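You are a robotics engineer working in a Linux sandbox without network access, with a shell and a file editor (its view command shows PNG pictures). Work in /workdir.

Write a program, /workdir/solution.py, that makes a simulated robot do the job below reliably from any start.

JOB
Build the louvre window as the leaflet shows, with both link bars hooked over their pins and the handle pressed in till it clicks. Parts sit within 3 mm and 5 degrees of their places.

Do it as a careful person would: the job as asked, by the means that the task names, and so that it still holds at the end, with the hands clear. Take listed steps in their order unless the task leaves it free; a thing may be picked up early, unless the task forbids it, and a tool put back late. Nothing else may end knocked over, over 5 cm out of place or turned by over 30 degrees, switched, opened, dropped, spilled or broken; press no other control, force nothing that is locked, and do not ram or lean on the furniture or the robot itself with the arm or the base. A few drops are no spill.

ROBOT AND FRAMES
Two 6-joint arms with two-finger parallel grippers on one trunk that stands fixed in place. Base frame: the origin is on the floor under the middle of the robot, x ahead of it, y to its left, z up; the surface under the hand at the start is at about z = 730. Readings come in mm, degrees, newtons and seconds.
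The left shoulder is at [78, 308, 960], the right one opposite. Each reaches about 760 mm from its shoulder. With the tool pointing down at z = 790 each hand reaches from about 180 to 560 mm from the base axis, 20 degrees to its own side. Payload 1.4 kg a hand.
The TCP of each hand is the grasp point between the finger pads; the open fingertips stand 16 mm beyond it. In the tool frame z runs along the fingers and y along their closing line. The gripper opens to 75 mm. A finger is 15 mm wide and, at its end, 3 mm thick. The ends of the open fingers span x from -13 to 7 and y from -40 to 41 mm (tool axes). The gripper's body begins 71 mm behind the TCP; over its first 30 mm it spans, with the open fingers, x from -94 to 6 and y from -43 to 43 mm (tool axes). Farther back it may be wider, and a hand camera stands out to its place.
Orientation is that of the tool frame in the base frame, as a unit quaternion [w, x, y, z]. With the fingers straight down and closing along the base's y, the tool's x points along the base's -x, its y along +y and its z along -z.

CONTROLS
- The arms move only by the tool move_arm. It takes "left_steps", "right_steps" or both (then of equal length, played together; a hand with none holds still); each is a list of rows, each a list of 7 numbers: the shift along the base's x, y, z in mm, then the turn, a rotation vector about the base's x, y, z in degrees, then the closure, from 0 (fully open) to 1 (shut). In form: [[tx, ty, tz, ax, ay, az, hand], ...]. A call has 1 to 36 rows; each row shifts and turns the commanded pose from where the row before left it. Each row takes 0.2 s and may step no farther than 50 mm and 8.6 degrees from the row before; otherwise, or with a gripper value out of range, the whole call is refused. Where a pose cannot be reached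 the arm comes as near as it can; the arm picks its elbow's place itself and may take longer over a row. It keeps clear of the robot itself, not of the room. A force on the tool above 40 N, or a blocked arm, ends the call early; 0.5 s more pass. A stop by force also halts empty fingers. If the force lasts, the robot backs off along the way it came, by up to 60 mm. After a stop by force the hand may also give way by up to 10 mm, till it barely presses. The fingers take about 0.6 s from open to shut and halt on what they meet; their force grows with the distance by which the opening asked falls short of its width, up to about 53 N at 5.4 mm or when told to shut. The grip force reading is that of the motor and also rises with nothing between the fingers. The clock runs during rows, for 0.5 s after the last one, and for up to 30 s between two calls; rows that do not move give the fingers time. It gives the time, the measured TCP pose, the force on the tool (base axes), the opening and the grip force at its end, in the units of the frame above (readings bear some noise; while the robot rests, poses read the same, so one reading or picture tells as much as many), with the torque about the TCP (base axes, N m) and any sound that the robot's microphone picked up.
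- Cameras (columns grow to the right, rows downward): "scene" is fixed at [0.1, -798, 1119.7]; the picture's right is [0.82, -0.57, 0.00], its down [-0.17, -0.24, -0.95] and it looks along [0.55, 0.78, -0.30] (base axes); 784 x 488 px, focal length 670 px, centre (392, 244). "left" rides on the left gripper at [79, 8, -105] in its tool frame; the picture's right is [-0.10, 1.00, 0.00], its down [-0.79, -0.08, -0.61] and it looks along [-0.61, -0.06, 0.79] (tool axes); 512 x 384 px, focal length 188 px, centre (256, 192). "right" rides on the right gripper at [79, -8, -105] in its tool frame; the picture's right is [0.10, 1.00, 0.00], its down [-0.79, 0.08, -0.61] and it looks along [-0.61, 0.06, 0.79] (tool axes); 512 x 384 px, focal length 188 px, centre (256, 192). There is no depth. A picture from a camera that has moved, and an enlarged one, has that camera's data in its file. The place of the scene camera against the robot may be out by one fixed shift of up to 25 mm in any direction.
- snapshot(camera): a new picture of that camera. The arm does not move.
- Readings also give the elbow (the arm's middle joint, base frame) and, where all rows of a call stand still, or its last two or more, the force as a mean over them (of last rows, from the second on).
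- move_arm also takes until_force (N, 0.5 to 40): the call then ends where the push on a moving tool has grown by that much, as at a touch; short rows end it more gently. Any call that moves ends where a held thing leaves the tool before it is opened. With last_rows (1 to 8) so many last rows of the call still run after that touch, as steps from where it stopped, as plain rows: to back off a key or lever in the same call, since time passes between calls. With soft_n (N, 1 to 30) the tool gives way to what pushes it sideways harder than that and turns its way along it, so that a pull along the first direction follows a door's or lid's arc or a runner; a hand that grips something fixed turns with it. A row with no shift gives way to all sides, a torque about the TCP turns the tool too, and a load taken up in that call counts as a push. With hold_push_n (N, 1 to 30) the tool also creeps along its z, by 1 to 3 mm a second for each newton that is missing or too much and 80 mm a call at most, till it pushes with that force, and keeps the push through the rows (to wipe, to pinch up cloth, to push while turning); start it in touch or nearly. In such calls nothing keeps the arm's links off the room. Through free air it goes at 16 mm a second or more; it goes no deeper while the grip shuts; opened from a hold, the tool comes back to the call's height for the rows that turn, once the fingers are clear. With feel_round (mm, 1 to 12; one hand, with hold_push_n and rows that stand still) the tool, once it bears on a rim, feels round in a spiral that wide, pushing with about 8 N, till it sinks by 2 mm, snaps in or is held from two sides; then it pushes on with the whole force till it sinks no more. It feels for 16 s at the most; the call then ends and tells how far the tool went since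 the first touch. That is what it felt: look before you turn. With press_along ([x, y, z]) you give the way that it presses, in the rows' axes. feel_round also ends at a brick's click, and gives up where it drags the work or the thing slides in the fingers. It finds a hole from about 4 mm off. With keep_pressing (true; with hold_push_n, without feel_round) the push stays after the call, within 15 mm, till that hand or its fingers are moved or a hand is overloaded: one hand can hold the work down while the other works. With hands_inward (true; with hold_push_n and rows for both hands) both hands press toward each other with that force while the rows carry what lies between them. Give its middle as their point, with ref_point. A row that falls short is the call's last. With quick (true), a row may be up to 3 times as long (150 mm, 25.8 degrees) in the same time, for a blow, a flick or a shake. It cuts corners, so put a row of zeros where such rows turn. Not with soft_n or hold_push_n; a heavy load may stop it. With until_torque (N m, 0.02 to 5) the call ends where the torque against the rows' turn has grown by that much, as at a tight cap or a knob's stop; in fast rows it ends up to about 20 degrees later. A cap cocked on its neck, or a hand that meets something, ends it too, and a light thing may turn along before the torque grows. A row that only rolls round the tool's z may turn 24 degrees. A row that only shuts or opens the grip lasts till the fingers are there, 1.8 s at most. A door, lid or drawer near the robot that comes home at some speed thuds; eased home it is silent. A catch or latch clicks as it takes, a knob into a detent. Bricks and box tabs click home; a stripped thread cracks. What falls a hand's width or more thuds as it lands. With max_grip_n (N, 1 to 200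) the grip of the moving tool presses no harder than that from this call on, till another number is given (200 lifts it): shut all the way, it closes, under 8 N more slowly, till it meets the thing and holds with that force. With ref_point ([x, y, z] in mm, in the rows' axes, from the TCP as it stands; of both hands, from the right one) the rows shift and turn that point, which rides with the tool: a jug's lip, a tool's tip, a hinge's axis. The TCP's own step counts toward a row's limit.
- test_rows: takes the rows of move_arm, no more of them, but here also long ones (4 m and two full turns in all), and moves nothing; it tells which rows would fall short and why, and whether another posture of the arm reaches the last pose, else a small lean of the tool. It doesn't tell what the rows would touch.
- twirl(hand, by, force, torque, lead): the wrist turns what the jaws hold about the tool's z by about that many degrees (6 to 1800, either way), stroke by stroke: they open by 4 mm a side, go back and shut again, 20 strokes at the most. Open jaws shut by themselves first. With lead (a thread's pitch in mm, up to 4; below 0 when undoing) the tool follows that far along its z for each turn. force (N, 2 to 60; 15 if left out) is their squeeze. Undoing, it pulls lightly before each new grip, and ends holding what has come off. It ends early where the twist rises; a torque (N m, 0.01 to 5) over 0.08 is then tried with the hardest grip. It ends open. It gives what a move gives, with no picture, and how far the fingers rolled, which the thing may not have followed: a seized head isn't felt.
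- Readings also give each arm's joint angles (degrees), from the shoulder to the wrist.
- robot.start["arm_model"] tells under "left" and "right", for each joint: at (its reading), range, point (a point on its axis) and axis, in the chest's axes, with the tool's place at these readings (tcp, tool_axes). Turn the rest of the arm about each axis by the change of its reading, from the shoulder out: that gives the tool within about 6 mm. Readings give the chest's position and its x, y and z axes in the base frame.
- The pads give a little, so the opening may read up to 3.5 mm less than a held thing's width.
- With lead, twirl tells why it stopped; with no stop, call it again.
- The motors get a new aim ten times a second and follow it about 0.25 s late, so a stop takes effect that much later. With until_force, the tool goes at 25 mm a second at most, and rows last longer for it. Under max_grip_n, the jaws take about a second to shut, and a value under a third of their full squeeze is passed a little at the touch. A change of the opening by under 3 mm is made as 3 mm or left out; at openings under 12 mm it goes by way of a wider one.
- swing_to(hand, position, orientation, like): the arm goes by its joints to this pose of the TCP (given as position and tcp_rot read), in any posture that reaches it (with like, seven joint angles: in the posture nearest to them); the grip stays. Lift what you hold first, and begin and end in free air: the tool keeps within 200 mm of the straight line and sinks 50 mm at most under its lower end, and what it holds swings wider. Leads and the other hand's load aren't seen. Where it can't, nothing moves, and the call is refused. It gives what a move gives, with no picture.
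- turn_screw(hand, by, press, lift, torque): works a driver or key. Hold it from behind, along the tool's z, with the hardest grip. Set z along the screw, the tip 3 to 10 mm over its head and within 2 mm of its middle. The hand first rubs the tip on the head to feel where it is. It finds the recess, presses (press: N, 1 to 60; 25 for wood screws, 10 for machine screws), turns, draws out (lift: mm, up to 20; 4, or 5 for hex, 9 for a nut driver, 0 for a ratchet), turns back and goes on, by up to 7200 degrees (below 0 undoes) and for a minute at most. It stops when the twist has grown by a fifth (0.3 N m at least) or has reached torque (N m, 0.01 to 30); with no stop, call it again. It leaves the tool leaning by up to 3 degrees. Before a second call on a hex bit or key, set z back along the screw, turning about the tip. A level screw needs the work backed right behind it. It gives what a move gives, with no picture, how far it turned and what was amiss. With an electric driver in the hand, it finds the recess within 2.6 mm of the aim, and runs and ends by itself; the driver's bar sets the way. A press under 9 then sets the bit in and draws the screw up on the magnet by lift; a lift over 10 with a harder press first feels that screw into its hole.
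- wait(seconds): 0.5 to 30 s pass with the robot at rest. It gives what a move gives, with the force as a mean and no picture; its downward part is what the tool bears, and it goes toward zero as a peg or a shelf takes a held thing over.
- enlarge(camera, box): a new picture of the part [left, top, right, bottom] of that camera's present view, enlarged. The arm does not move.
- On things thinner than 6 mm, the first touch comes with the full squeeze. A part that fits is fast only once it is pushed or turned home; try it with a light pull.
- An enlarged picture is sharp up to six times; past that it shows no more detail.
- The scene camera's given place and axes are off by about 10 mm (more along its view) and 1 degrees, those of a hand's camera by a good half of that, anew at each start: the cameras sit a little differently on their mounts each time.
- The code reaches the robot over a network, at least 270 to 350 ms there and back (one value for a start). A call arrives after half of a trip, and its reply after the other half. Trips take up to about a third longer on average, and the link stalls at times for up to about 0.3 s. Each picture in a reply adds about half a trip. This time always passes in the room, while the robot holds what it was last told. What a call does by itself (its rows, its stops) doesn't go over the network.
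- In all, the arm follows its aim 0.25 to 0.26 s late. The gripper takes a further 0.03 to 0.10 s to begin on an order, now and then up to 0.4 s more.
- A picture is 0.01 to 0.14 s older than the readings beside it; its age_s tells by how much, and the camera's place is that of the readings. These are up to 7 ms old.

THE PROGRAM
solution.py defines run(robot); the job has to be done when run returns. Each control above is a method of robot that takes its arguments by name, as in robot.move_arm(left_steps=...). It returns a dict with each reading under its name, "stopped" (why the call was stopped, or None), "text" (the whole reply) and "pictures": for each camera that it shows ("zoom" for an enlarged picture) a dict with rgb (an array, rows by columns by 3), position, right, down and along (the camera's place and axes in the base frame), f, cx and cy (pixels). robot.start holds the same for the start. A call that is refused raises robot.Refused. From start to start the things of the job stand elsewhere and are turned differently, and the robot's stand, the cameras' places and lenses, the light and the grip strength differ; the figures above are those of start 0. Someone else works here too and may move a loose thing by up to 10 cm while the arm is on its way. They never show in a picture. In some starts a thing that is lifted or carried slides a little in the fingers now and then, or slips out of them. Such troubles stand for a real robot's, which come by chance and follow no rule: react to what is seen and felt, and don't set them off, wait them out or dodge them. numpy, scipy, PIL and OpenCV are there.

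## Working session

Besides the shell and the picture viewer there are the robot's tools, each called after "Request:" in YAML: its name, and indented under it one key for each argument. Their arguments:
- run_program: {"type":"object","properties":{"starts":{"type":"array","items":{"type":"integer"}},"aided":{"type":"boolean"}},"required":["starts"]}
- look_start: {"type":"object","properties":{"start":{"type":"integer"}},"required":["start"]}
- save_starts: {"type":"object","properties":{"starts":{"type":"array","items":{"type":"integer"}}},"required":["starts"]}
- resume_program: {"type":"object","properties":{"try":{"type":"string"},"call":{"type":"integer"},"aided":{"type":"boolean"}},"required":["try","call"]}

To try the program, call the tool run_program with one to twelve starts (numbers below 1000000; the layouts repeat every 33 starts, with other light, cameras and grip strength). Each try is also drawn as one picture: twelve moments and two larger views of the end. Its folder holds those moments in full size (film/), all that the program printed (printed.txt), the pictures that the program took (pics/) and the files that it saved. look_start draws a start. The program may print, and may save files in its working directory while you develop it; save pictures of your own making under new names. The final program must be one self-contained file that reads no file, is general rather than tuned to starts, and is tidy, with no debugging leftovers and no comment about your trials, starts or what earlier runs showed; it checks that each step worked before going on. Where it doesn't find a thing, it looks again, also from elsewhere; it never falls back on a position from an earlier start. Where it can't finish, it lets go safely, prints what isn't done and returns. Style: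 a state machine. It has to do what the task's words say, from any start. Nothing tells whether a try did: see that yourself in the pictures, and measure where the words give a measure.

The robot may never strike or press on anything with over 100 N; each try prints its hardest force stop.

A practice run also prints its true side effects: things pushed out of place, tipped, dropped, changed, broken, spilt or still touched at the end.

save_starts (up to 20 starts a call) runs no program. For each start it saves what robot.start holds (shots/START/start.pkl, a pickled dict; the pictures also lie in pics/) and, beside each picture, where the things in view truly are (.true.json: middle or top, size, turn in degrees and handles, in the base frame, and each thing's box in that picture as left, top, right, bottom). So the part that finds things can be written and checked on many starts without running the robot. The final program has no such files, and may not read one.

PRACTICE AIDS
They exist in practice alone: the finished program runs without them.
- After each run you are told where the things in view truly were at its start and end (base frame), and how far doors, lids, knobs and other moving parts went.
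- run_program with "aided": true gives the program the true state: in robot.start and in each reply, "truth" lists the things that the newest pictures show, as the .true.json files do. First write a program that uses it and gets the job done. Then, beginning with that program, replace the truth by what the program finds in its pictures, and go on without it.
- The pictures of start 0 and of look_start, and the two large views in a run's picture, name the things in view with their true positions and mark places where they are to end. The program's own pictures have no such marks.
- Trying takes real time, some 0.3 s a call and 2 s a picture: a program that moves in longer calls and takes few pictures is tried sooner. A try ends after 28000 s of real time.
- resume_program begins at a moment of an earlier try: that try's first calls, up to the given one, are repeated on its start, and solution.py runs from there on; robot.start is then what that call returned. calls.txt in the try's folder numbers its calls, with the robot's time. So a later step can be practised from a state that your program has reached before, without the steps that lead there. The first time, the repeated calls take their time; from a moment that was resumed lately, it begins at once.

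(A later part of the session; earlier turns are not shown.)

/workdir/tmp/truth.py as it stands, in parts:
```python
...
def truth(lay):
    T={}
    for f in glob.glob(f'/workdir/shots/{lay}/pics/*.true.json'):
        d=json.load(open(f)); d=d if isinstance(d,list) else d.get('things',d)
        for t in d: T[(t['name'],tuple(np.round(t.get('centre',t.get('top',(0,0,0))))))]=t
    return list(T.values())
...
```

```bash
cd /workdir; cat src/b_models.py; cat dev/replay.py; cat tmp/rp2.py; cat tmp/v1.py; cat tmp/truth.py; cat dev/dbg.py
```

```text
# ---------------------------------------------------------------- the parts, each in its own axes

JAMB, SOCKET_X, SOCKET_PITCH, FRAME_TOP = 107.0, 119.0, 88.0, 45.0
BUSH, BUSH_TOP = (139.0, -44.0), 62.0
PIN_Z, NOTCH_TOP, BAR_X, HANDLE_Z, BOSS = 76.0, 17.0, 115.3, 45.7, (92.0, 0.0)


def loop(x, y, z):
    return [(x[0], y[0], z), (x[1], y[0], z), (x[1], y[1], z), (x[0], y[1], z), (x[0], y[0], z)], UP


def frame_shape():
    """Origin on the table under its middle, +x toward the jamb with the bush."""
    solids = [block((s * 128, s * 150), (-153, 153), (2, FRAME_TOP)) for s in (-1, 1)]
    solids += [block((-128, 128), (s * 135, s * 153), (2, FRAME_TOP)) for s in (-1, 1)]
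    solids += [block((s * 110, s * 128), (-135, 135), (4, FRAME_TOP)) for s in (-1, 1)]
    solids += [rod("z", BUSH, [(FRAME_TOP, 9.5), (BUSH_TOP, 9.5)])]
    lines = [loop((x - 4, x + 4), (y - 8, y + 8), FRAME_TOP)
             for x in (-SOCKET_X, SOCKET_X) for y in (-SOCKET_PITCH, 0, SOCKET_PITCH)]
    lines += [([(s * 128, -135, FRAME_TOP), (s * 128, 135, FRAME_TOP)], UP) for s in (-1, 1)]
    hole = rod("z", BUSH, [(BUSH_TOP, 5)], 12)
    shape = Shape(solids, 8, lines + [(np.vstack([hole, hole[:1]]), UP)])
    shape.weight[(shape.solid < 0) & (np.abs(np.abs(shape.points[:, 0]) - SOCKET_X) < 5)] = 4
    shape.weight[shape.points[:, 2] < 5] = 0.4
    return shape


def frame_marks():
    """Pairs of spots at the height of the frame's top, the first lighter than the second, with their weights."""
    rows = [(x, y + side, x, y, 4) for x in (-SOCKET_X, SOCKET_X) for y in (-SOCKET_PITCH, 0, SOCKET_PITCH)
            for side in (-22, 22)]
    for s, t in itertools.product((-1, 1), np.linspace(-1, 1, 8)):
        rows += [(s * 143, t * 140, s * 157, t * 140, 1), (s * 117, t * 115, s * 103, t * 115, 1),
                 (t * 140, s * 146, t * 140, s * 160, 1), (t * 95, s * 142, t * 95, s * 128, 1)]
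    rows = np.array(rows, float)
    return np.c_[np.vstack([rows[:, :2], rows[:, 2:4]]), np.full(2 * len(rows), FRAME_TOP)], rows[:, 4]


def clip_shape():
    """Origin at the foot, z up the channel, +x toward the tongue and the pin."""
    solids = [block((-16.5, 2.5), (s * 3, s * 6), (3.5, 84)) for s in (-1, 1)]
    solids += [np.vstack([block((-16.5, 2.5), (s * 3, s * 6), [84]), block((-16.5, 2.5), (s * 5.5, s * 6), [90])])
               for s in (-1, 1)]
    solids += [block((-0.5, 2.5), (-3, 3), (3.5, 90)), block((-16.5, 2.5), (-6, 6), (0, 3.5)),
               block((2.5, 16), (-8, 8), (40, 50)),
               np.vstack([block((8, 16), (-8, 8), (18, 40)), block((10, 14), (-6, 6), [14])]),
               *(rod("x", (0, PIN_Z), [(a, r), (b, r)], 16) for a, b, r in ((2.5, 5, 5), (5, 11.5, 3), (11.5, 14, 5)))]
    boxes = [block((-16.5, 2.5), (-6, 6), (0, 90)), block((2.5, 16), (-8, 8), (14, 50)),
             block((2.5, 14), (-5, 5), (71, 81))]
    balls = [beads((x, 0, 5), (x, 0, 85), 6.3) for x in (-11, -3)] + [beads((9, 0, 20), (9, 0, 43), 8.5), (9, 0, 76, 6)]
    spots = np.vstack([block((-12, -2), [0], np.linspace(5, 85, 8)), block([12], [0], (22, 33, 45))])
    return Shape(solids, 3, boxes=boxes, balls=np.vstack(balls), colour="dark", spots=spots)


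def slat_shape():
    """Origin in the middle of the lower edge, x along it."""
    x, z = grid(np.linspace(-101, 101, 25), np.linspace(4, 96, 12))
    return Shape([block((-105.5, 105.5), (-2.5, 2.5), (0, 100))], 6, balls=np.c_[x, 0 * x, z, 0 * x + 4],
                 colour="green", spots=block(np.linspace(-100, 100, 9), [0], (30, 65, 99)), load=2.5)


def bar_shape():
    """Origin in the middle of the notched edge, x along it."""
    stops = np.array([-111.2, -SOCKET_PITCH, 0, SOCKET_PITCH, 111.2])
    teeth = [np.vstack([block((a + 3.2, b - 3.2), (-2, 2), (4.5, NOTCH_TOP)), block((a + 6, b - 6), (-1, 1), [0])])
             for a, b in zip(stops[:-1], stops[1:])]
    balls = np.vstack([beads((-105, 0, z), (105, 0, z), 3.5, 7) for z in (3.5, 12, 20.5)])
    return Shape([block((-108, 108), (-2, 2), (NOTCH_TOP, 24)), *teeth], 4, boxes=[block((-108, 108), (-2, 2), (0, 24))],
                 balls=balls, colour="gleaming", spots=block(np.linspace(-105, 105, 22), [0], [24]), load=0.5)


def handle_shape():
    """Origin at the end of the shank, z toward the grip."""
    solids = [rod("z", (0, 0), rings) for rings in ([(0, 4), (35, 4)], [(35, 4.5), (41, 8), (70, 8.8), (79, 6)])]
    balls = np.vstack([beads((0, 0, 4), (0, 0, 36), 4.2), beads((0, 0, 44), (0, 0, 71), 9)])
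    return Shape(solids, 3, balls=balls, colour="dark", spots=block((-3, 3), (-3, 3), (43, 53, 63, 74)))


def tray_shape():
    """Origin on the table, x toward the boss that holds the handle."""
    spots = list(itertools.product((-90, -30, 30), (-32, 32)))
    pockets = [block((x - 11.5, x + 11.5), (y - 14, y + 14), (6, 18)) for x, y in spots]
    return Shape([block((-108, 115), (-50, 50), (0, 6)), *pockets, rod("z", BOSS, [(6, 12), (22, 12)])], 5,
                 [loop((x - 6.5, x + 6.5), (y - 9.5, y + 9.5), 18) for x, y in spots],
                 colour="orange", spots=block(np.linspace(-100, 107, 8), (-43, 0, 43), [6]))


def leaflet_shape():
    """A board that leans back; origin in the middle of its foot, x away from the reader."""
    x, y = grid(np.linspace(8, 124, 5), np.linspace(-196, 196, 8))
    steps = [block((z / 2, 195), (-210, 210), (z, z + 14)) for z in range(0, 255, 14)]
    return Shape([np.vstack([block((0, 2), (-210, 210), [0]), block((132, 134), (-210, 210), [265])])], 10,
                 boxes=steps, colour="pale", spots=np.c_[x, y, 2 * x])


CLIP, SLAT, BAR, HANDLE, TRAY = clip_shape(), slat_shape(), bar_shape(), handle_shape(), tray_shape()
FRAME, LEAFLET = frame_shape(), leaflet_shape()
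RACKS = {BAR: Shape([block((x - 10, x + 10), (-20, 20), (0, 14)) for x in (-45, 45)], 20),
         SLAT: Shape([block((x - 14, x + 14), (-28, 28), (0, 40)) for x in (-65, 65)], 20)}
FRAME_MARKS, FRAME_WEIGHTS = frame_marks()


"""replays the recorded replies of a run: job=replay.job(SS,run); job.calibrating(); job.surveying()"""
import re,json,glob,ast,numpy as np,cv2,os,pickle
def pic(path):
    d=json.load(open(path[:-4]+'.json')); d['rgb']=cv2.imread(path)[...,::-1].copy(); return d
def blocks(run):
    out=[]; P=[p for p in sorted(glob.glob(f'/workdir/runs/{run}/pics/*.png')) if '/000_' not in p]
    for b in open(f'/workdir/runs/{run}/replies.txt').read().split('== ')[1:]:
        h,*ls=b.splitlines(); n,m=int(h.split()[0]),h.split()[1]; r={'text':'\n'.join(ls),'stopped':None,'n':n,'method':m}
        for l in ls:
            k,_,v=l.partition(': ')
            try: r[k]=ast.literal_eval(v)
            except Exception: pass
        if m!='move_arm':
            p=P.pop(0); r['pictures']={os.path.basename(p)[4:-4]:pic(p)}
        out.append(r)
        if n>90: break
    return out
class Mock:
    Refused=KeyError
    def __init__(s,run):
        s.B=blocks(run); s.k=0
    def next(s,**a):
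        r=s.B[s.k]; s.k+=1; return r
    move_arm=snapshot=enlarge=next
def job(SS,run):
    rb=Mock(run); SS.dbg.G=vars(SS); J=SS.dbg.load(f'/workdir/runs/{run}/st/000_calibrating.pkl',vars(SS),rb)[0]; J.forget(); SS.dbg.VIEWS.clear()
    def travel(*a):
        while rb.B[rb.k]['method']=='move_arm': J.call('move_arm')
    J.visit=travel; J.travel=travel
    def look(arm,points=None,margin=12):
        r=J.call('snapshot'); v=SS.View(list(r['pictures'].values())[0],arm,np.vstack([J.balls(e,load=False) for e in J.arms])); SS.dbg.seen(v); return v
    J.look=look
    return J
import sys; sys.path.insert(0,'dev')
from S import *
import S as SS, replay, json, glob
run=sys.argv[1]; lay=int(run.split('start')[1])%33
J=replay.job(SS,run)
J.calibrating(); J.surveying()
V=dbg.VIEWS
for v in V: v.masks={}
dbg.save('tmp/sv_%s.pkl'%run,(J.things,J.frame,J.tray,J.arms,V,J.calibration))
import sys; sys.path.insert(0,'dev')
from S import *
import S as SS
dbg.G=vars(SS)
things,frame,tray,arms,V,cal=dbg.load('tmp/sv_%s.pkl'%sys.argv[1],vars(SS))
ims=[]
for k in map(int,sys.argv[2:]):
    v=V[k]; v.T=v.arm.camera(v.motors)
    ths=[t for t in things if t.shape in (FRAME,TRAY,CLIP,BAR,HANDLE,SLAT)]
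    ims.append(dbg.draw(v,adjust([v],ths,[],(2,)),1.25,text=str(k)))
dbg.show(ims,3)
import json,glob,numpy as np
def truth(lay):
    T={}
    for f in glob.glob(f'/workdir/shots/{lay}/pics/*.true.json'):
        d=json.load(open(f)); d=d if isinstance(d,list) else d.get('things',d)
        for t in d: T[(t['name'],tuple(np.round(t.get('centre',t.get('top',(0,0,0))))))]=t
    return list(T.values())
if __name__=='__main__':
    import sys
    for t in sorted(truth(int(sys.argv[1])),key=lambda t:t['name']): print(t['name'],t.get('centre'),t.get('size'),t.get('yaw'),t.get('tilt'))
import numpy as np, cv2, pickle, sys, os, time
def draw(view,outlines=(),scale=2,gam=0.7,mask=False,text=None):
    im=(255*(view.rgb/255.)**gam).astype('uint8')
    if mask: im[view.blocked<9999]=(im[view.blocked<9999]*.6+[90,0,0]).astype('uint8')
    im=cv2.resize(im,None,fx=scale,fy=scale,interpolation=cv2.INTER_CUBIC)
    for o in outlines:
        if o.view is not view: continue
        good=np.exp(-o.offset**2/(0.8**2+(0.5*o.scale)**2))*np.minimum(2*o.strength,1)>.4 if hasattr(o,'offset') else np.ones(len(o.pixels),bool)
        for p,g in zip((o.pixels+.5)*scale-.5,good): cv2.circle(im,tuple(int(round(a*16)) for a in p),int(8+4*scale),(0,255,0) if g else (255,0,255),-1,cv2.LINE_AA,4)
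    if text: cv2.putText(im,text,(4,14),0,.45,(255,255,0),1,cv2.LINE_AA)
    return im
def show(ims,cols,path='/workdir/tmp/s1.png'):
    H=max(i.shape[0] for i in ims);W=max(i.shape[1] for i in ims); S=np.zeros((H*((len(ims)+cols-1)//cols),W*cols,3),'uint8')
    for k,i in enumerate(ims): S[(k//cols)*H:(k//cols)*H+i.shape[0],(k%cols)*W:(k%cols)*W+i.shape[1]]=i
    cv2.imwrite(path,S[...,::-1])
VIEWS=[]; T0=time.time(); LIVE=False
def begin(robot):
    global LIVE; LIVE=True
    np.set_printoptions(suppress=True,linewidth=220,precision=1)
    sys.stdout=open('out.txt','w',buffering=1)
def log(*a):
    print('[%4d]'%(time.time()-T0),*a)
def seen(view):
    view.n=len(VIEWS); view.T_read=view.T.copy(); view.truth=TRUTH; VIEWS.append(view)
def moved(body,plans,done):
    if LIVE:
        for arm,rows in plans.items():
            g=arm.fk(rows[-1]); log('   move',arm.side,len(rows),'to',g[:3,3],'err',arm.tool[:3,3]-g[:3,3],'dq',arm.q-rows[-1],'F',arm.force,'w',arm.opening,'' if done else 'STOPPED')
def save(name,obj):
    import __main__,types
    class P(pickle.Pickler):
        def persistent_id(s,o):
            if type(o).__name__=='Robot' or type(o).__name__=='Mock': return ('robot',)
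            if type(o).__name__=='Kind': return ('g',[k for k,v in G.items() if v is o][0])
            if isinstance(o,type) and o.__name__ in G and G[o.__name__] is o: return ('g',o.__name__)
            if type(o).__name__=='Shape':
                for k,v in G.items():
                    if v is o: return ('g',k)
            return None
    P(open(name,'wb')).dump(obj)
def load(name,G_,robot=None):
    class U(pickle.Unpickler):
        def persistent_load(s,p): return robot if p[0]=='robot' else G_.get(p[1])
    return U(open(name,'rb')).load()
G={}
CALLS=0; TRUTH=[]; FITS=0
def called(method,reply):
    global CALLS,TRUTH; CALLS+=1
    if reply.get('truth') and reply.get('pictures'): TRUTH=reply['truth']
    t=reply.get('text','')
    if LIVE: open('replies.txt','a').write('== %d %s %s\n%s\n'%(CALLS,method,[k for k in reply if not k.startswith(('left_','right_'))],t))
    for l in t.splitlines():
        if LIVE and any(w in l for w in('heard','stopped','left the','slip')): log('   HEARD',CALLS,l[:230])
def start(robot,G_):
    global G,CALLS; G=G_; begin(robot); os.makedirs('st',exist_ok=True); os.makedirs('fit',exist_ok=True)
    if 'scene' not in (robot.start.get('pictures') or {}):
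        name=open('/workdir/tmp/resume.txt').read().split()
        job,state,CALLS=load(name[0],G,robot); log('resumed',name,state,CALLS)
        for arm in job.arms: arm.read(robot.start); vars(arm).setdefault('trail',__import__('collections').deque(maxlen=16))
        for k,v in dict(detours=0,plan=None,spots=[],surveyed=True,clicks=0).items(): vars(job).setdefault(k,v)
        job.frame.merit=1.
        if len(name)>2: exec(' '.join(name[2:]),G,dict(job=job))
        return job,getattr(job,name[1] if len(name)>1 else state)
    job=G['Job'](robot); return job,job.calibrating
def state(job,state):
    log('STATE',state.__name__,'call',CALLS,'step',12-len(job.steps))
    w=job.wide_views; job.wide_views=[]; job.calibration.cov=None
    save('st/%03d_%s.pkl'%(CALLS,state.__name__),(job,state.__name__,CALLS)); job.wide_views=w
NAME={'CLIP':'slat clip','SLAT':'glass slat','BAR':'link bar','HANDLE':'louvre handle'}
def fit(tag,outlines,item,before,frame=None,wholes=()):
    global FITS; FITS+=1
    if not LIVE: return
    sh,ln=G['support'](outlines,item if hasattr(item,'shape') else None); extra=''; views=list({id(o.view):o.view for o in outlines}.values())
    if item is None:
        for k,v in enumerate(views): cv2.imwrite('fit/%03d_%d.jpg'%(FITS,k),draw(v,outlines,1.5,text='%d %s'%(FITS,tag))[...,::-1])
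        return log('FIT',FITS,tag)
    c=G['shift'](*item.shape.centre) if hasattr(item,'shape') else np.eye(4)
    if hasattr(item,'shape'):
        n=[v for k,v in NAME.items() if G[k] is item.shape][0]; T=[t for v in views for t in v.truth if t['name']==n]
        if T:
            t=min(T,key=lambda t:np.linalg.norm(item.centre-t['centre'])); e=item.centre-t['centre']; extra='| err %s'%e
            F=[t for v in views for t in v.truth if t['name']=='louvre frame']
            if frame and F:
                Ft=G['shift'](*F[0]['centre'][:2],730)@G['turn']('z',F[0]['yaw'])
                extra='| in frame %s true %s tilt %s yaw %s'%(G['put'](G['inv'](frame.T),item.centre),G['put'](G['inv'](Ft),np.array(t['centre'],float)),t['tilt'],(t['yaw']-F[0]['yaw']+180)%360-180)
    log('FIT',FITS,tag,'%.2f %d'%(sh,ln),G['gap'](item.T@c,before@c),extra)
    for k,v in enumerate(views): cv2.imwrite('fit/%03d_%d.jpg'%(FITS,k),draw(v,outlines,1.5,text='%d %s %s'%(FITS,tag,v.arm.side))[...,::-1])
    for v in views: v.masks={}
    save('fit/%03d.pkl'%FITS,(tag,views,item,before,frame))
    if wholes: save('fit/%03d_w.pkl'%FITS,wholes)

def setback():
    import traceback
    e=sys.exc_info()[1]
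    log('SETBACK',e if isinstance(e,G['Setback']) else 'EXCEPTION '+traceback.format_exc())
```

```bash
cd /workdir; cat src/h_skills.py
```

```text
# ---------------------------------------------------------------- handling parts

ON_TABLE = np.array([3, 3, 2.5, 2.5, 2.5, 3])
IN_RACK = np.array([3, 3.5, 2, 0.6, 0.6, 0.9])
IN_HAND = np.array([4, 0.7, 4, 0.8, 5, 0.8])
IN_SEAT = np.array([1.5, 1.5, 3, 2, 2, 2])
SIGHT_DOUBT = np.array([1.0, 1.0, 1.0, 0.3, 0.3, 0.3])
HOVER = 5.0
PECKS = ((0, 0), (0, 1.5), (0, -1.5), (1.3, 0), (-1.3, 0))


def squared(grip, grasp):
    """A part's pose in the hand once the pads have turned it flat and brought it to the middle."""
    axis = grip[:3, np.abs(grip[1, :3]).argmax()]
    spin = Rotation.align_vectors([[0, np.sign(axis[1]), 0]], [axis])[0].as_rotvec(degrees=True)
    grip = nudge(grip, [0, 0, 0, *spin], PAD)
    return shift(0, -put(grip @ grasp, PAD)[1], 0) @ grip


class Fitter(Planner):
    """Picks parts up, passes them from hand to hand, and seats them."""

    def reach(self, arm, tool):
        """Takes the hand to a pose in free air; the other arm steps aside if it is in the way."""
        other, q = self.other(arm), self.line(arm, tool, tool)[0]
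        if between(self.balls(arm, fill([arm.q, q], 12)), self.balls(other)).min() < 60:
            self.travel({other: REST, arm: q})
        else:
            self.travel({arm: q})

    def back_off(self, arm, distance=BACK_OFF):
        """Draws the hand back along its fingers, as far as the arm can."""
        tools = arm.tool @ shift(0, 0, -np.linspace(0, distance, 9))
        self.glide(arm, tools[np.isfinite(arm.ik(tools, margin=-1.5)[:, 0]).cumprod().sum() - 1], speed=20)

    def lift_clear(self, arm, least=0.0):
        """Lifts the hand straight up till it and its load are clear of all things, or as far as the arm can.

        A load that is caught is put back and let go.
        """
        start, heights = arm.tool, np.arange(least, 130, 10)
        q = arm.ik(shift(0, 0, heights) @ start, margin=-1)
        q = q[:np.isfinite(q[:, 0]).cumprod().sum()]
        height = heights[np.minimum(self.clearance(self.balls(arm, q)), 12).argmax()] if len(q) else 0
        if height:
            self.glide(arm, shift(0, 0, height) @ start, speed=12)
        if arm.held and arm.tool[2, 3] - start[2, 3] < min(height - 12, height / 2):
            self.glide(arm, start, speed=8, trust=0)
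            self.let_go(arm, 8)
            self.frame.merit = 0.0
            raise Setback("the part is caught")

    def release(self, arm, spare=12.0):
        """Opens the hand by so much on each side."""
        arm.held = None
        self.set_fingers(arm, arm.opening + 2 * spare)

    def let_go(self, arm, spare, distance=BACK_OFF):
        """Leaves the held part where it is, and draws the hand back."""
        arm.held.merit = 0.0
        self.things.append(arm.held)
        self.release(arm, spare)
        self.back_off(arm, distance)

    def make_out(self, views, part, twins, doubt, axes=np.eye(3)):
        """Sets a part's pose by the views, if need be turned to a twin's; returns how well they bear it out."""
        start, trials = part.T, []
        for k, twin in enumerate([np.eye(4), *twins]):
            part.T = start @ twin
            outlines = refit(views, part, doubt, self.random, axes, self.solids())
            share, length = support(outlines)
            trials.append((share * min(length / 100, 1) - 0.04 * bool(k), part.T, outlines))
            if trials[0][0] > 0.8:
                break
        share, part.T, outlines = max(trials, key=lambda trial: trial[0])
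        dbg.fit("part %s" % np.round([100 * t[0] for t in trials]), outlines, part, start, self.frame if len(views) > 1 else None)  #DEV
        return share

    def close_in(self, arm, part, grasp, width):
        """Takes the open hand in to the grasp and shuts it."""
        goal, opening = part.T @ grasp, FULL_OPENING * (1 - arm.closure)
        self.settle(arm, goal @ shift(0, 0, -20), goal[:3, 2], within=1.8)
        self.glide(arm, goal, speed=8, trust=0)
        short = -put(inv(goal), arm.tool[:3, 3])[2]
        if short < 6:
            self.set_fingers(arm, 0)
        dbg.log("closed", arm.side, "short %.1f" % short, "width", arm.opening, width, gap(arm.tool, goal))  #DEV
        if short >= 6 or not max(width - 4.5, SHUT) < arm.opening < width + 3:
            self.set_fingers(arm, opening)
            self.back_off(arm)
            raise Setback("the fingers did not close on the part as they should")
        arm.held, arm.width, arm.grip = part, width, squared(inv(arm.tool) @ part.T, grasp)

    def pick(self, kind, pick):
        """Picks a loose part up, after a last look from just in front of it; tells whether it lay as planned."""
        arm, part, planned = pick.arm, pick.part, pick.part.T
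        part.failures += 1
        arm.closure = 1 - pick.opening / FULL_OPENING
        self.reach(arm, part.T @ pick.grasp @ shift(0, 0, -BACK_OFF))
        part.merit = self.make_out([self.look(arm, part.corners)], part, kind.twins,
                                   IN_RACK if kind.shape in RACKS else ON_TABLE)
        if part.merit < (0.48 if kind is BARS else SURE):
            part.T, part.merit = planned, 0.0
            raise Setback(f"the {kind.name} is not where it was")
        if norm(gap(part.T @ pick.grasp, planned @ pick.grasp)) > 14:
            return False
        part.merit = 0.0
        self.close_in(arm, part, pick.grasp, pick.width)
        self.things.remove(part)
        part.failures = 0
        self.lift_clear(arm, kind.lift)
        return True

    def drag(self, drag):
        """Drags a part over the table under the shut fingertips."""
        arm, part = drag.arm, drag.part
        part.failures += 1
        arm.closure = 1.0
        self.reach(arm, shift(0, 0, 35) @ drag.tool)
        self.settle(arm, shift(0, 0, 6) @ drag.tool, -UP, within=2.0)
        self.glide(arm, drag.tool, speed=4, trust=0)
        part.T, part.merit = drag.motion @ part.T, 0.0
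        self.bear_down(arm, drag.motion @ drag.tool, 4.0, put(arm.tool, FINGERTIP * UP))
        self.lift_clear(arm, 30)

    def lay_down(self, arm):
        """Lays the held part on a free part of the table."""
        tool = self.plan_lay_down(arm)
        self.reach(arm, shift(0, 0, 45) @ tool)
        self.glide(arm, tool, speed=8, trust=0)
        self.let_go(arm, 8)

    def hand_over(self, giver, step):
        """Passes the held part to the other hand."""
        taker, part = self.other(giver), giver.held
        grasp, width, giving, taking = self.plan_handover(giver, step)
        taker.closure = 1 - (width + 28) / FULL_OPENING
        self.travel({giver: giving, taker: taking})
        view, felt = self.look(taker, part.corners), part.T
        doubt = np.array([3, 3, 3, 2.5, 2.5, 2.5]) * (1 + part.failures / 2)
        seen = self.make_out([view], part, (), doubt) > SURE
        self.close_in(taker, Thing(part.shape, part.T if seen else felt), grasp, width)
        taker.held = part
        self.release(giver)
        self.back_off(giver)

    # -- seating

    def goal(self, arm, step, x=0.0, y=0.0, z=0.0):
        """The tool's pose that brings the held part to this offset from its seat."""
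        return self.frame.T @ step.seat @ shift(x, y, z) @ inv(arm.grip)

    def offset(self, part, step, points):
        """Where these points of a part are, from their places when it is seated."""
        return put(inv(self.frame.T @ step.seat) @ part.T, points) - points

    def height(self, part, step):
        """How far the part's tips are above their places."""
        return self.offset(part, step, step.kind.tips)[:, 2].mean()

    def watch(self, arm, step, q):
        """Joint angles from which the other hand sees the seat from the side, while this arm comes down from q."""
        watcher, seat = self.other(arm), self.frame.T @ step.seat
        points = put(seat @ shift(0, 0, step.kind.entry), step.kind.shape.corners)
        down = self.line(arm, arm.fk(q), self.goal(arm, step))[-1]
        pressing = down + arm.yielding(down, -step.kind.forces[0] * UP, arm.fk(down)[:3, 3])
        worker = self.balls(arm, np.array([q, (q + down) / 2, down, pressing]), load=False)
        side, whim = arm.fk(q)[:3, 1], self.random.normal(0, 80 * bool(arm.held.failures), 3)
        q = self.vantage(watcher, points, (220, 400), lambda ways, _: 450 * (1 - np.abs(ways @ side)) + ways @ whim,
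                         worker, skip=self.seated())
        return REST if q is None else q

    def frame_view(self, arm, landmarks):
        """A whole picture from a hand's camera with its pose set by the frame, or None if that is not seen."""
        view, trials = self.look(arm), []
        for rough in (False, True):
            outlines = self.orient(view, landmarks, rough)
            share, length = support(outlines)
            dbg.fit("frame " + arm.side, outlines, view, view.T_read)  #DEV
            trials.append((share * min(length / 400, 1), view.T))
            if trials[0][0] > 0.68:
                break
        share, view.T = max(trials, key=lambda trial: trial[0])
        return view if share > 0.52 else None

    def gauge(self, arm, step, part, doubt, twins=()):
        """Measures with both cameras where a part is against the frame, and where the frame is for this arm.

        Returns how well the pictures bear out the part's pose.
        """
        landmarks = [self.frame, *(each for each in self.seated() if each.shape is CLIP)]
        points, guess = np.vstack([part.corners, put(self.frame.T @ step.seat, part.shape.corners)]), part.T
        wholes, closes, beliefs = [], [], []
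        for each in (arm, self.other(arm)):
            whole = self.frame_view(each, landmarks)
            if whole:
                close = self.look(each, points, margin=20)
                close.T, wholes, closes = whole.T, wholes + [whole], closes + [close]
                beliefs += [Belief(whole, 4 * CAMERA_DOUBT), Belief(close, 0.15 * CAMERA_DOUBT, anchor=whole)]
            elif each is arm:
                self.frame.merit = 0.0
                raise Setback("the frame is not where it was")
        if arm.held:
            part.T = guess = closes[0].T @ inv(arm.mount()) @ arm.grip
        axes = (guess @ inv(arm.grip))[:3, :3]
        self.make_out(closes, part, twins, doubt + SIGHT_DOUBT, axes)
        beliefs.append(Belief(part, doubt, axes, anchor=closes[0]) if arm.held else Belief(part, doubt))
        outlines = adjust(wholes + closes, [*landmarks, part], beliefs, (2, 2, 1.5, 1.5, 1, 1), self.solids())
        share, length = support([outline for outline in outlines if outline.view in closes], part)
        dbg.fit("gauge", [outline for outline in outlines if outline.view in closes], part, guess, self.frame, wholes)  #DEV
        world = arm.camera(arm.motors) @ inv(closes[0].T)
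        self.move_frame(world @ self.frame.T)
        part.T = world @ part.T
        return share * min(length / 100, 1)

    def gauge_grip(self, arm, step, doubt):
        """Measures how the part sits in the hand."""
        part = arm.held
        share = self.gauge(arm, step, part, doubt)
        if share < SURE:
            share = self.gauge(arm, step, part, IN_HAND * [2.5, 1.5, 2.5, 1.5, 2.5, 1.5], step.kind.twins)
        if share < 0.5:
            raise Setback(f"the {step.kind.name} can't be made out in the hand")
        arm.grip = inv(arm.tool) @ part.T

    def hover(self, arm, step, x=0.0, y=0.0):
        """Brings the part's tips to just above the way in; a clip comes from inside the frame, along the jamb."""
        inward = float(step.kind is CLIPS)
        way = (self.frame.T @ step.seat)[:3, :3] @ unit([0.4 * inward, 0, -1])
        goal = self.goal(arm, step, x - inward, y, step.kind.entry + HOVER)
        self.settle(arm, goal, way, 0.9, put(arm.grip, step.kind.tips))

    def line_up(self, arm, step):
        """Brings the held part over its seat and measures it there; tells whether it sits in the hand as planned."""
        kind, planned = step.kind, arm.grip
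        above = self.goal(arm, step, -4.0 * (kind is CLIPS), 0, kind.rise)
        q = self.line(arm, above, above)[0]
        self.travel({self.other(arm): self.watch(arm, step, q), arm: q})
        self.gauge_grip(arm, step, IN_HAND)
        if norm(gap(arm.grip, planned)[3:]) > 12:
            return False
        for _ in range(3):
            self.hover(arm, step)
            before = self.offset(arm.held, step, kind.tips)
            self.gauge_grip(arm, step, IN_HAND / 2)
            change = self.offset(arm.held, step, kind.tips) - before
            dbg.log("change", change.ravel(), "now", self.offset(arm.held, step, kind.tips).ravel())  #DEV
            if np.abs(change).max() < 3:
                return True
        raise Setback(f"the {kind.name} does not keep still")

    def enter(self, arm, step):
        """Lowers the lined-up part into the way in; where it meets the rim, it tries a little to each side.

        A clip that stops at the end of its tongue's taper is turned to and fro.
        """
        kind, part = step.kind, arm.held
        depth = 17 if kind is BARS else 12
        for x, y in PECKS:
            miss = self.offset(part, step, kind.tips) - [x - (kind is CLIPS), y, kind.entry + HOVER]
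            if norm(miss * [1, 1, 0.35]).max() > 1:
                self.hover(arm, step, x, y)
            self.glide(arm, *(self.goal(arm, step, x, y, kind.entry + z) for z in (1, -depth)), speed=4, trust=0)
            dbg.log("peck", x, y, self.offset(part, step, kind.tips).ravel(), arm.force)  #DEV
            for twist in (3, -3) if kind is CLIPS else ():
                if kind.entry - depth + 6.5 < self.height(part, step) < kind.entry - 2:
                    self.glide(arm, nudge(self.goal(arm, step, x, y, kind.entry - depth - 4), [0, 0, 0, 0, 0, twist],
                                          put(part.T, kind.tips[0])), speed=3, trust=0)
                    dbg.log("twist", twist, self.offset(part, step, kind.tips).ravel(), arm.force)  #DEV
            if self.height(part, step) < kind.entry - depth + 6.5:
                return
            self.glide(arm, self.goal(arm, step, x, y, kind.entry + HOVER + 3), speed=8)
        raise Setback(f"the {kind.name} does not go in")

    def press_home(self, arm, step):
        """Lowers the part all the way and presses on it: the handle till it clicks, the others till they are down."""
        kind, part, clicks = step.kind, arm.held, self.clicks
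        self.glide(arm, self.goal(arm, step), speed=9, trust=0)
        for force in kind.forces:
            self.bear_down(arm, self.goal(arm, step), force, put(part.T, kind.tips.mean(0)))
            dbg.log("pressed", force, self.clicks - clicks, self.offset(part, step, kind.tips).ravel(), arm.force)  #DEV
            if self.clicks > clicks if kind is HANDLES else self.height(part, step) < 3:
                return
        if not (self.is_fast(arm) if kind is HANDLES else self.height(part, step) < 7):
            raise Setback(f"the {kind.name} does not go home")

    def is_fast(self, arm):
        """Tries the held part with a light pull."""
        start = arm.tool
        self.glide(arm, shift(0, 0, 16) @ start, speed=5, trust=0)
        if arm.tool[2, 3] > start[2, 3] + 6:
            return False
        self.ease_off(arm)
        return True

    def check(self, arm, step, part):
        """Looks at a part that was let go in its seat; tells whether it sits there."""
        part.T = self.frame.T @ step.seat
        part.merit = self.gauge(arm, step, part, IN_SEAT)
        miss = self.offset(part, step, part.shape.corners).mean(0)
        dbg.log("seated", step.name, "%.2f" % part.merit, miss)  #DEV
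        return part.merit > 0.45 and norm(miss) < 3.5
```

```bash
cd /workdir; sed -n 1,258p src/a_geometry.py; python - <<'E'
import sys; sys.path.insert(0,'tmp')
from truth import truth
for l in range(33):
    T=truth(l); print(l,[(t['centre'][:2],t['yaw']) for t in T if 'tray' in t['name']],end='; ')
E
```

```text
"""Builds the louvre window: six clips, three slats, two link bars and the handle, in the leaflet's order.

The hand cameras find the frame, and every sight of it also calibrates the arms. Each part is found by fitting
its model to the pictures, picked up, passed from hand to hand where reach or grip call for it, lined up by
eye and pressed home. Lengths are in mm, angles in degrees; a pose is a 4 x 4 matrix in the base frame.
"""
import collections
import contextlib
import copy
import functools
import itertools
import re

import cv2
import numpy as np
from scipy.sparse.csgraph import dijkstra
from scipy.spatial import ConvexHull
from scipy.spatial.distance import cdist
from scipy.spatial.transform import Rotation
from scipy.special import expit

TABLE = 730.0
UP = np.array([0.0, 0.0, 1.0])


class Setback(Exception):
    """A step did not work; the state machine decides how to go on."""


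class Stopped(Setback):
    """An arm did not get through its rows."""


# ---------------------------------------------------------------- geometry

def norm(v):
    return np.linalg.norm(v, axis=-1)


def unit(v):
    v = np.asarray(v, float)
    return v / (norm(v)[..., None] + 1e-12)


def pose(R=np.eye(3), p=(0, 0, 0)):
    T = np.zeros(np.broadcast_shapes(np.shape(R)[:-2], np.shape(p)[:-1]) + (4, 4))
    T[..., :3, :3], T[..., :3, 3], T[..., 3, 3] = R, p, 1
    return T


def shift(x, y, z):
    return pose(p=np.stack(np.broadcast_arrays(x, y, z), -1))


def turn(axis, degrees):
    """Turns about "x", "y" or "z", as poses."""
    k, a = "xyz".index(axis), np.radians(degrees)
    i, j = (k + 1) % 3, (k + 2) % 3
    T = np.zeros(np.shape(a) + (4, 4))
    T[..., k, k] = T[..., 3, 3] = 1
    T[..., i, i] = T[..., j, j] = np.cos(a)
    T[..., j, i], T[..., i, j] = np.sin(a), -np.sin(a)
    return T


def inv(T):
    R = np.swapaxes(T[..., :3, :3], -1, -2)
    return pose(R, -(R @ T[..., :3, 3:])[..., 0])


def put(T, points):
    """Points given in the axes of a pose (or of several), in the outer axes."""
    points = np.asarray(points, float)
    origin = T[..., :3, 3] if points.ndim == 1 else T[..., None, :3, 3]
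    return points @ np.swapaxes(T[..., :3, :3], -1, -2) + origin


def nudge(T, step, about=None):
    """The pose shifted by step[:3] and turned by the rotation vector step[3:]."""
    step = np.asarray(step, float)
    about = T[..., :3, 3] if about is None else about
    R = Rotation.from_rotvec(step[..., 3:].reshape(-1, 3), degrees=True).as_matrix().reshape(step.shape[:-1] + (3, 3))
    return pose(R @ T[..., :3, :3], about + (R @ (T[..., :3, 3] - about)[..., None])[..., 0] + step[..., :3])


def gap(A, B):
    """The step that nudges B onto A."""
    R = A[..., :3, :3] @ np.swapaxes(B[..., :3, :3], -1, -2)
    spin = Rotation.from_matrix(R.reshape(-1, 3, 3)).as_rotvec(degrees=True).reshape(R.shape[:-1])
    return np.concatenate([A[..., :3, 3] - B[..., :3, 3], spin], -1)


def heading(z, x, p=(0, 0, 0)):
    """Poses with this z axis whose x axis is as near to x as it can be."""
    z = unit(z)
    y = unit(np.cross(z, x))
    return pose(np.stack(np.broadcast_arrays(np.cross(y, z), y, z), -1), p)


def grid(*axes):
    """All combinations of the given values, as one array for each."""
    return [a.ravel().astype(float) for a in np.meshgrid(*axes, indexing="ij")]


def block(x, y, z):
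    return np.stack(grid(x, y, z), -1)


def rod(axis, centre, rings, sides=24):
    """Corners of a round body along "x" or "z"; rings are (place on the axis, radius)."""
    a = np.arange(sides) * 2 * np.pi / sides
    corners = np.vstack([np.c_[centre[0] + r * np.cos(a), centre[1] + r * np.sin(a), np.full(sides, h)]
                         for h, r in rings])
    return corners[:, [2, 0, 1]] if axis == "x" else corners


def beads(a, b, radius, spacing=None):
    """Balls (x, y, z, radius) in a row from a to b."""
    count = int(np.ceil(norm(np.subtract(b, a)) / (spacing or radius))) + 1
    return np.c_[np.linspace(a, b, count), np.full(count, radius)]


def carry(T, balls):
    centres = put(T, balls[..., :3])
    return np.concatenate([centres, np.broadcast_to(balls[..., 3:], centres.shape[:-1] + (1,))], -1)


def spiral(count):
    """Directions spread evenly over the sphere."""
    z, a = np.linspace(-1, 1, 2 * count + 1)[1::2], np.arange(count) * np.pi * (3 - np.sqrt(5))
    return np.c_[np.sqrt(1 - z ** 2) * np.cos(a), np.sqrt(1 - z ** 2) * np.sin(a), z]


DIRECTIONS = spiral(240)


class Shape:
    """A body made of convex solids, with points along its edges and along lines drawn on its faces.

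    Boxes and balls stand for it where clearances are reckoned; its spots show its colour from any side; load is
    what it weighs (N).
    """

    def __init__(self, solids, spacing, lines=(), boxes=None, balls=None, colour=None, spots=None, load=0.0):
        self.solids, self.balls = [np.asarray(corners, float) for corners in solids], balls
        self.colour, self.spots, self.load = colour, spots, load
        self.boxes = np.array([[np.min(c, 0), np.max(c, 0)] for c in boxes or self.solids])
        self.corners = block(*np.c_[self.boxes[:, 0].min(0), self.boxes[:, 1].max(0)])
        self.centre = self.corners.mean(0)
        self.radius = norm(np.vstack(self.solids) - self.centre).max()
        self.planes, rows = [], []
        for k, corners in enumerate(self.solids):
            hull = ConvexHull(corners)
            faces = hull.equations
            self.planes.append(faces[np.unique(faces.round(5), axis=0, return_index=True)[1]])
            for i, (triangle, neighbours) in enumerate(zip(hull.simplices, hull.neighbors)):
                for corner, j in enumerate(neighbours):
                    cosine = faces[i, :3] @ faces[j, :3]
                    if j > i and cosine < 0.99999:
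                        a, b = corners[np.delete(triangle, corner)]
                        rows += self.along(a, b, spacing, faces[i, :3], faces[j, :3], cosine > 0.9, k)
        for line, normal in lines:
            for a, b in zip(line[:-1], line[1:]):
                rows += self.along(np.array(a, float), np.array(b, float), spacing / 2, normal, normal, False, -1)
        rows = np.array(rows)
        points, one, two = rows[:, :3], rows[:, 6:9], rows[:, 9:12]
        buried = self.holds(points + 0.05 * unit(one + two))
        for a, b in ((one, two), (two, one)):
            beside = points + 0.2 * unit(b - a * np.sum(a * b, 1, keepdims=True))
            buried |= self.holds(beside - 0.004 * a) & ~self.holds(beside + 0.004 * a) & (rows[:, 13] >= 0)
        rows = rows[~buried]
        self.points, self.tangents, self.normals = rows[:, :3], rows[:, 3:6], rows[:, 6:12].reshape(-1, 2, 3)
        self.round, self.solid, self.length = rows[:, 12] > 0, rows[:, 13].astype(int), rows[:, 14]
        self.weight = np.ones(len(rows))

    @staticmethod
    def along(a, b, spacing, one, two, is_round, solid):
        length = norm(b - a)
        n = max(1, round(length / spacing))
        return [[*(a + (b - a) * (i + 0.5) / n), *unit(b - a), *one, *two, is_round, solid, length / n]
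                for i in range(n)]

    def holds(self, points):
        return np.any([(points @ E[:, :3].T + E[:, 3] < 0).all(1) for E in self.planes], 0)

    def hides(self, eye, points):
        """Which of the points the body hides from the eye."""
        hidden, rays = np.zeros(len(points), bool), points - eye
        end = 1 - 0.3 / norm(rays)
        for E in self.planes:
            slope = rays @ E[:, :3].T
            t = -(E[:, :3] @ eye + E[:, 3] + 0.02) / np.where(np.abs(slope) < 1e-9, 1e-9, slope)
            hidden |= np.where(slope < 0, t, 0).max(1, initial=0) < np.minimum(np.where(slope < 0, 9, t).min(1), end)
        return hidden

    def seen(self, eye):
        """The edge points that the eye sees, and which of them lie on a rim."""
        facing = np.einsum("nj,nkj->nk", eye - self.points, self.normals) > 0
        rim = facing[:, 0] != facing[:, 1]
        index = np.flatnonzero(np.where(self.round, rim, facing.any(1)))
        index = index[~self.hides(eye, self.points[index])]
        return index, rim[index]

    def aspects(self):
        """For each direction: points spread over the edges seen from there, the way across each, and if it is outermost."""
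        rows = []
        for direction in DIRECTIONS:
            eye = self.centre + direction * max(250, 2 * self.radius)
            index, _ = self.seen(eye)
            points, rays = self.points[index], unit(self.points[index] - eye)
            across = np.cross(self.tangents[index], rays)
            length = self.length[index] * norm(across)
            across = unit(across) * np.where(np.sum(across * self.normals[index].sum(1), 1) < 0, -1, 1)[:, None]
            outer = ~self.hides(eye, points + 2 * across + 0.5 * self.radius * rays)
            way = np.cumsum(length * np.where(outer, 1, 0.4))
            rows.append(np.c_[points, across, outer][np.searchsorted(way, np.linspace(0, way[-1], 145)[1::2])])
        return np.array(rows, np.float32)


class Thing:
    """A shape at a pose. A part notes how well it was seen, its failed picks, and its place in the frame once seated."""

    def __init__(self, shape, T):
        self.shape, self.T, self.merit, self.failures, self.seat = shape, T, 0.0, 0, None

    @property
    def centre(self):
        return put(self.T, self.shape.centre)

    @property
    def balls(self):
        return carry(self.T, self.shape.balls)

    @property
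    def corners(self):
        return put(self.T, self.shape.corners)

    def distance(self, points):
        """How far the points lie outside the thing's boxes."""
        local, least = np.moveaxis(put(inv(self.T), points), -1, 0).astype(np.float32, order="C"), np.inf
        for low, high in self.shape.boxes.astype(np.float32):
            x, y, z = (np.maximum(a - along, along - b) for a, along, b in zip(low, local, high))
            outside = np.sqrt(np.maximum(x, 0) ** 2 + np.maximum(y, 0) ** 2 + np.maximum(z, 0) ** 2)
            least = np.minimum(least, outside + np.minimum(np.maximum(np.maximum(x, y), z), 0))
        return least

    def clearance(self, balls, most=30.0):
        """The least distance to each set of balls, up to a bound."""
        flat, corners = balls.reshape(-1, 4), self.corners
        near = np.flatnonzero(flat[:, 2] - flat[:, 3] < corners[:, 2].max() + most)
        for k in (1, 0):
            near = near[np.abs(flat[near, k] - corners[:, k].mean()) < np.ptp(corners[:, k]) / 2 + flat[near, 3] + most]
        room = np.full(balls.shape[:-2], most, float)
        np.minimum.at(room.reshape(-1), near // balls.shape[-2], self.distance(flat[near, :3]) - flat[near, 3])
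        return room


0 []; 1 []; 2 []; 3 []; 4 []; 5 []; 6 []; 7 []; 8 []; 9 []; 10 []; 11 []; 12 []; 13 []; 14 []; 15 []; 16 []; 17 []; 18 []; 19 []; 20 []; 21 []; 22 []; 23 []; 24 []; 25 []; 26 []; 27 []; 28 []; 29 []; 30 []; 31 []; 32 []; 
```

```bash
cd /workdir; python tmp/truth.py 16; python tmp/truth.py 1 | cut -c1-100
```

```text
blue mailer left front ear [274.0, -513.0, 731.0] None None None
blue mailer left inner wall [357.0, -445.0, 731.0] None None None
blue mailer left wall top [357.0, -476.0, 731.0] None None None
glass slat [462.0, 400.0, 786.0] [211.0, 5.0, 100.0] 0.0 0
glass slat [462.0, 345.0, 786.0] [211.0, 5.0, 100.0] 0.0 0
glass slat [462.0, 290.0, 786.0] [211.0, 5.0, 100.0] 0.0 0
link bar [462.0, -247.0, 748.0] [4.0, 216.0, 24.0] -90.0 0
link bar [462.0, -287.0, 748.0] [4.0, 216.0, 24.0] -90.0 0
louvre frame [447.0, 109.0, 761.0] [300.0, 306.0, 62.0] 179.0 0
louvre handle [554.0, -157.0, 776.0] [18.0, 18.0, 79.0] 90.0 0
slat clip [297.0, -133.0, 738.0] [33.0, 16.0, 90.0] -99.0 90
slat clip [445.0, -401.0, 738.0] [33.0, 16.0, 90.0] -2.0 90
slat clip [331.0, -219.0, 740.0] [33.0, 16.0, 90.0] 165.0 85
slat clip [551.0, -90.0, 740.0] [33.0, 16.0, 90.0] -74.0 90
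slat clip [544.0, -358.0, 738.0] [33.0, 16.0, 90.0] 102.0 90
slat clip [304.0, -86.0, 738.0] [33.0, 16.0, 90.0] 86.0 90
blue mailer left front ear [324.0, -563.0, 731.0] None None None
blue mailer left inner wall [407.0, -495.0, 731.0] None None None
blue mailer left wall top [407.0, -526.0, 731.0] None None None
glass slat [512.0, 350.0, 786.0] [211.0, 5.0, 100.0] 0.0 0
glass slat [512.0, 295.0, 786.0] [211.0, 5.0, 100.0] 0.0 0
glass slat [512.0, 240.0, 786.0] [211.0, 5.0, 100.0] 0.0 0
link bar [512.0, -297.0, 748.0] [4.0, 216.0, 24.0] -90.0 0
link bar [512.0, -337.0, 748.0] [4.0, 216.0, 24.0] -90.0 0
louvre frame [453.0, 34.0, 761.0] [300.0, 306.0, 62.0] -83.0 0
louvre handle [604.0, -207.0, 776.0] [18.0, 18.0, 79.0] 90.0 0
slat clip [573.0, -198.0, 744.0] [33.0, 16.0, 90.0] 179.0 90
slat clip [508.0, -460.0, 738.0] [33.0, 16.0, 90.0] 174.0 90
slat clip [322.0, -225.0, 738.0] [33.0, 16.0, 90.0] -81.0 90
slat clip [444.0, -372.0, 738.0] [33.0, 16.0, 90.0] 72.0 90
slat clip [629.0, -258.0, 742.0] [33.0, 16.0, 90.0] 121.0 90
slat clip [461.0, -205.0, 749.0] [33.0, 16.0, 90.0] -89.0 90
```

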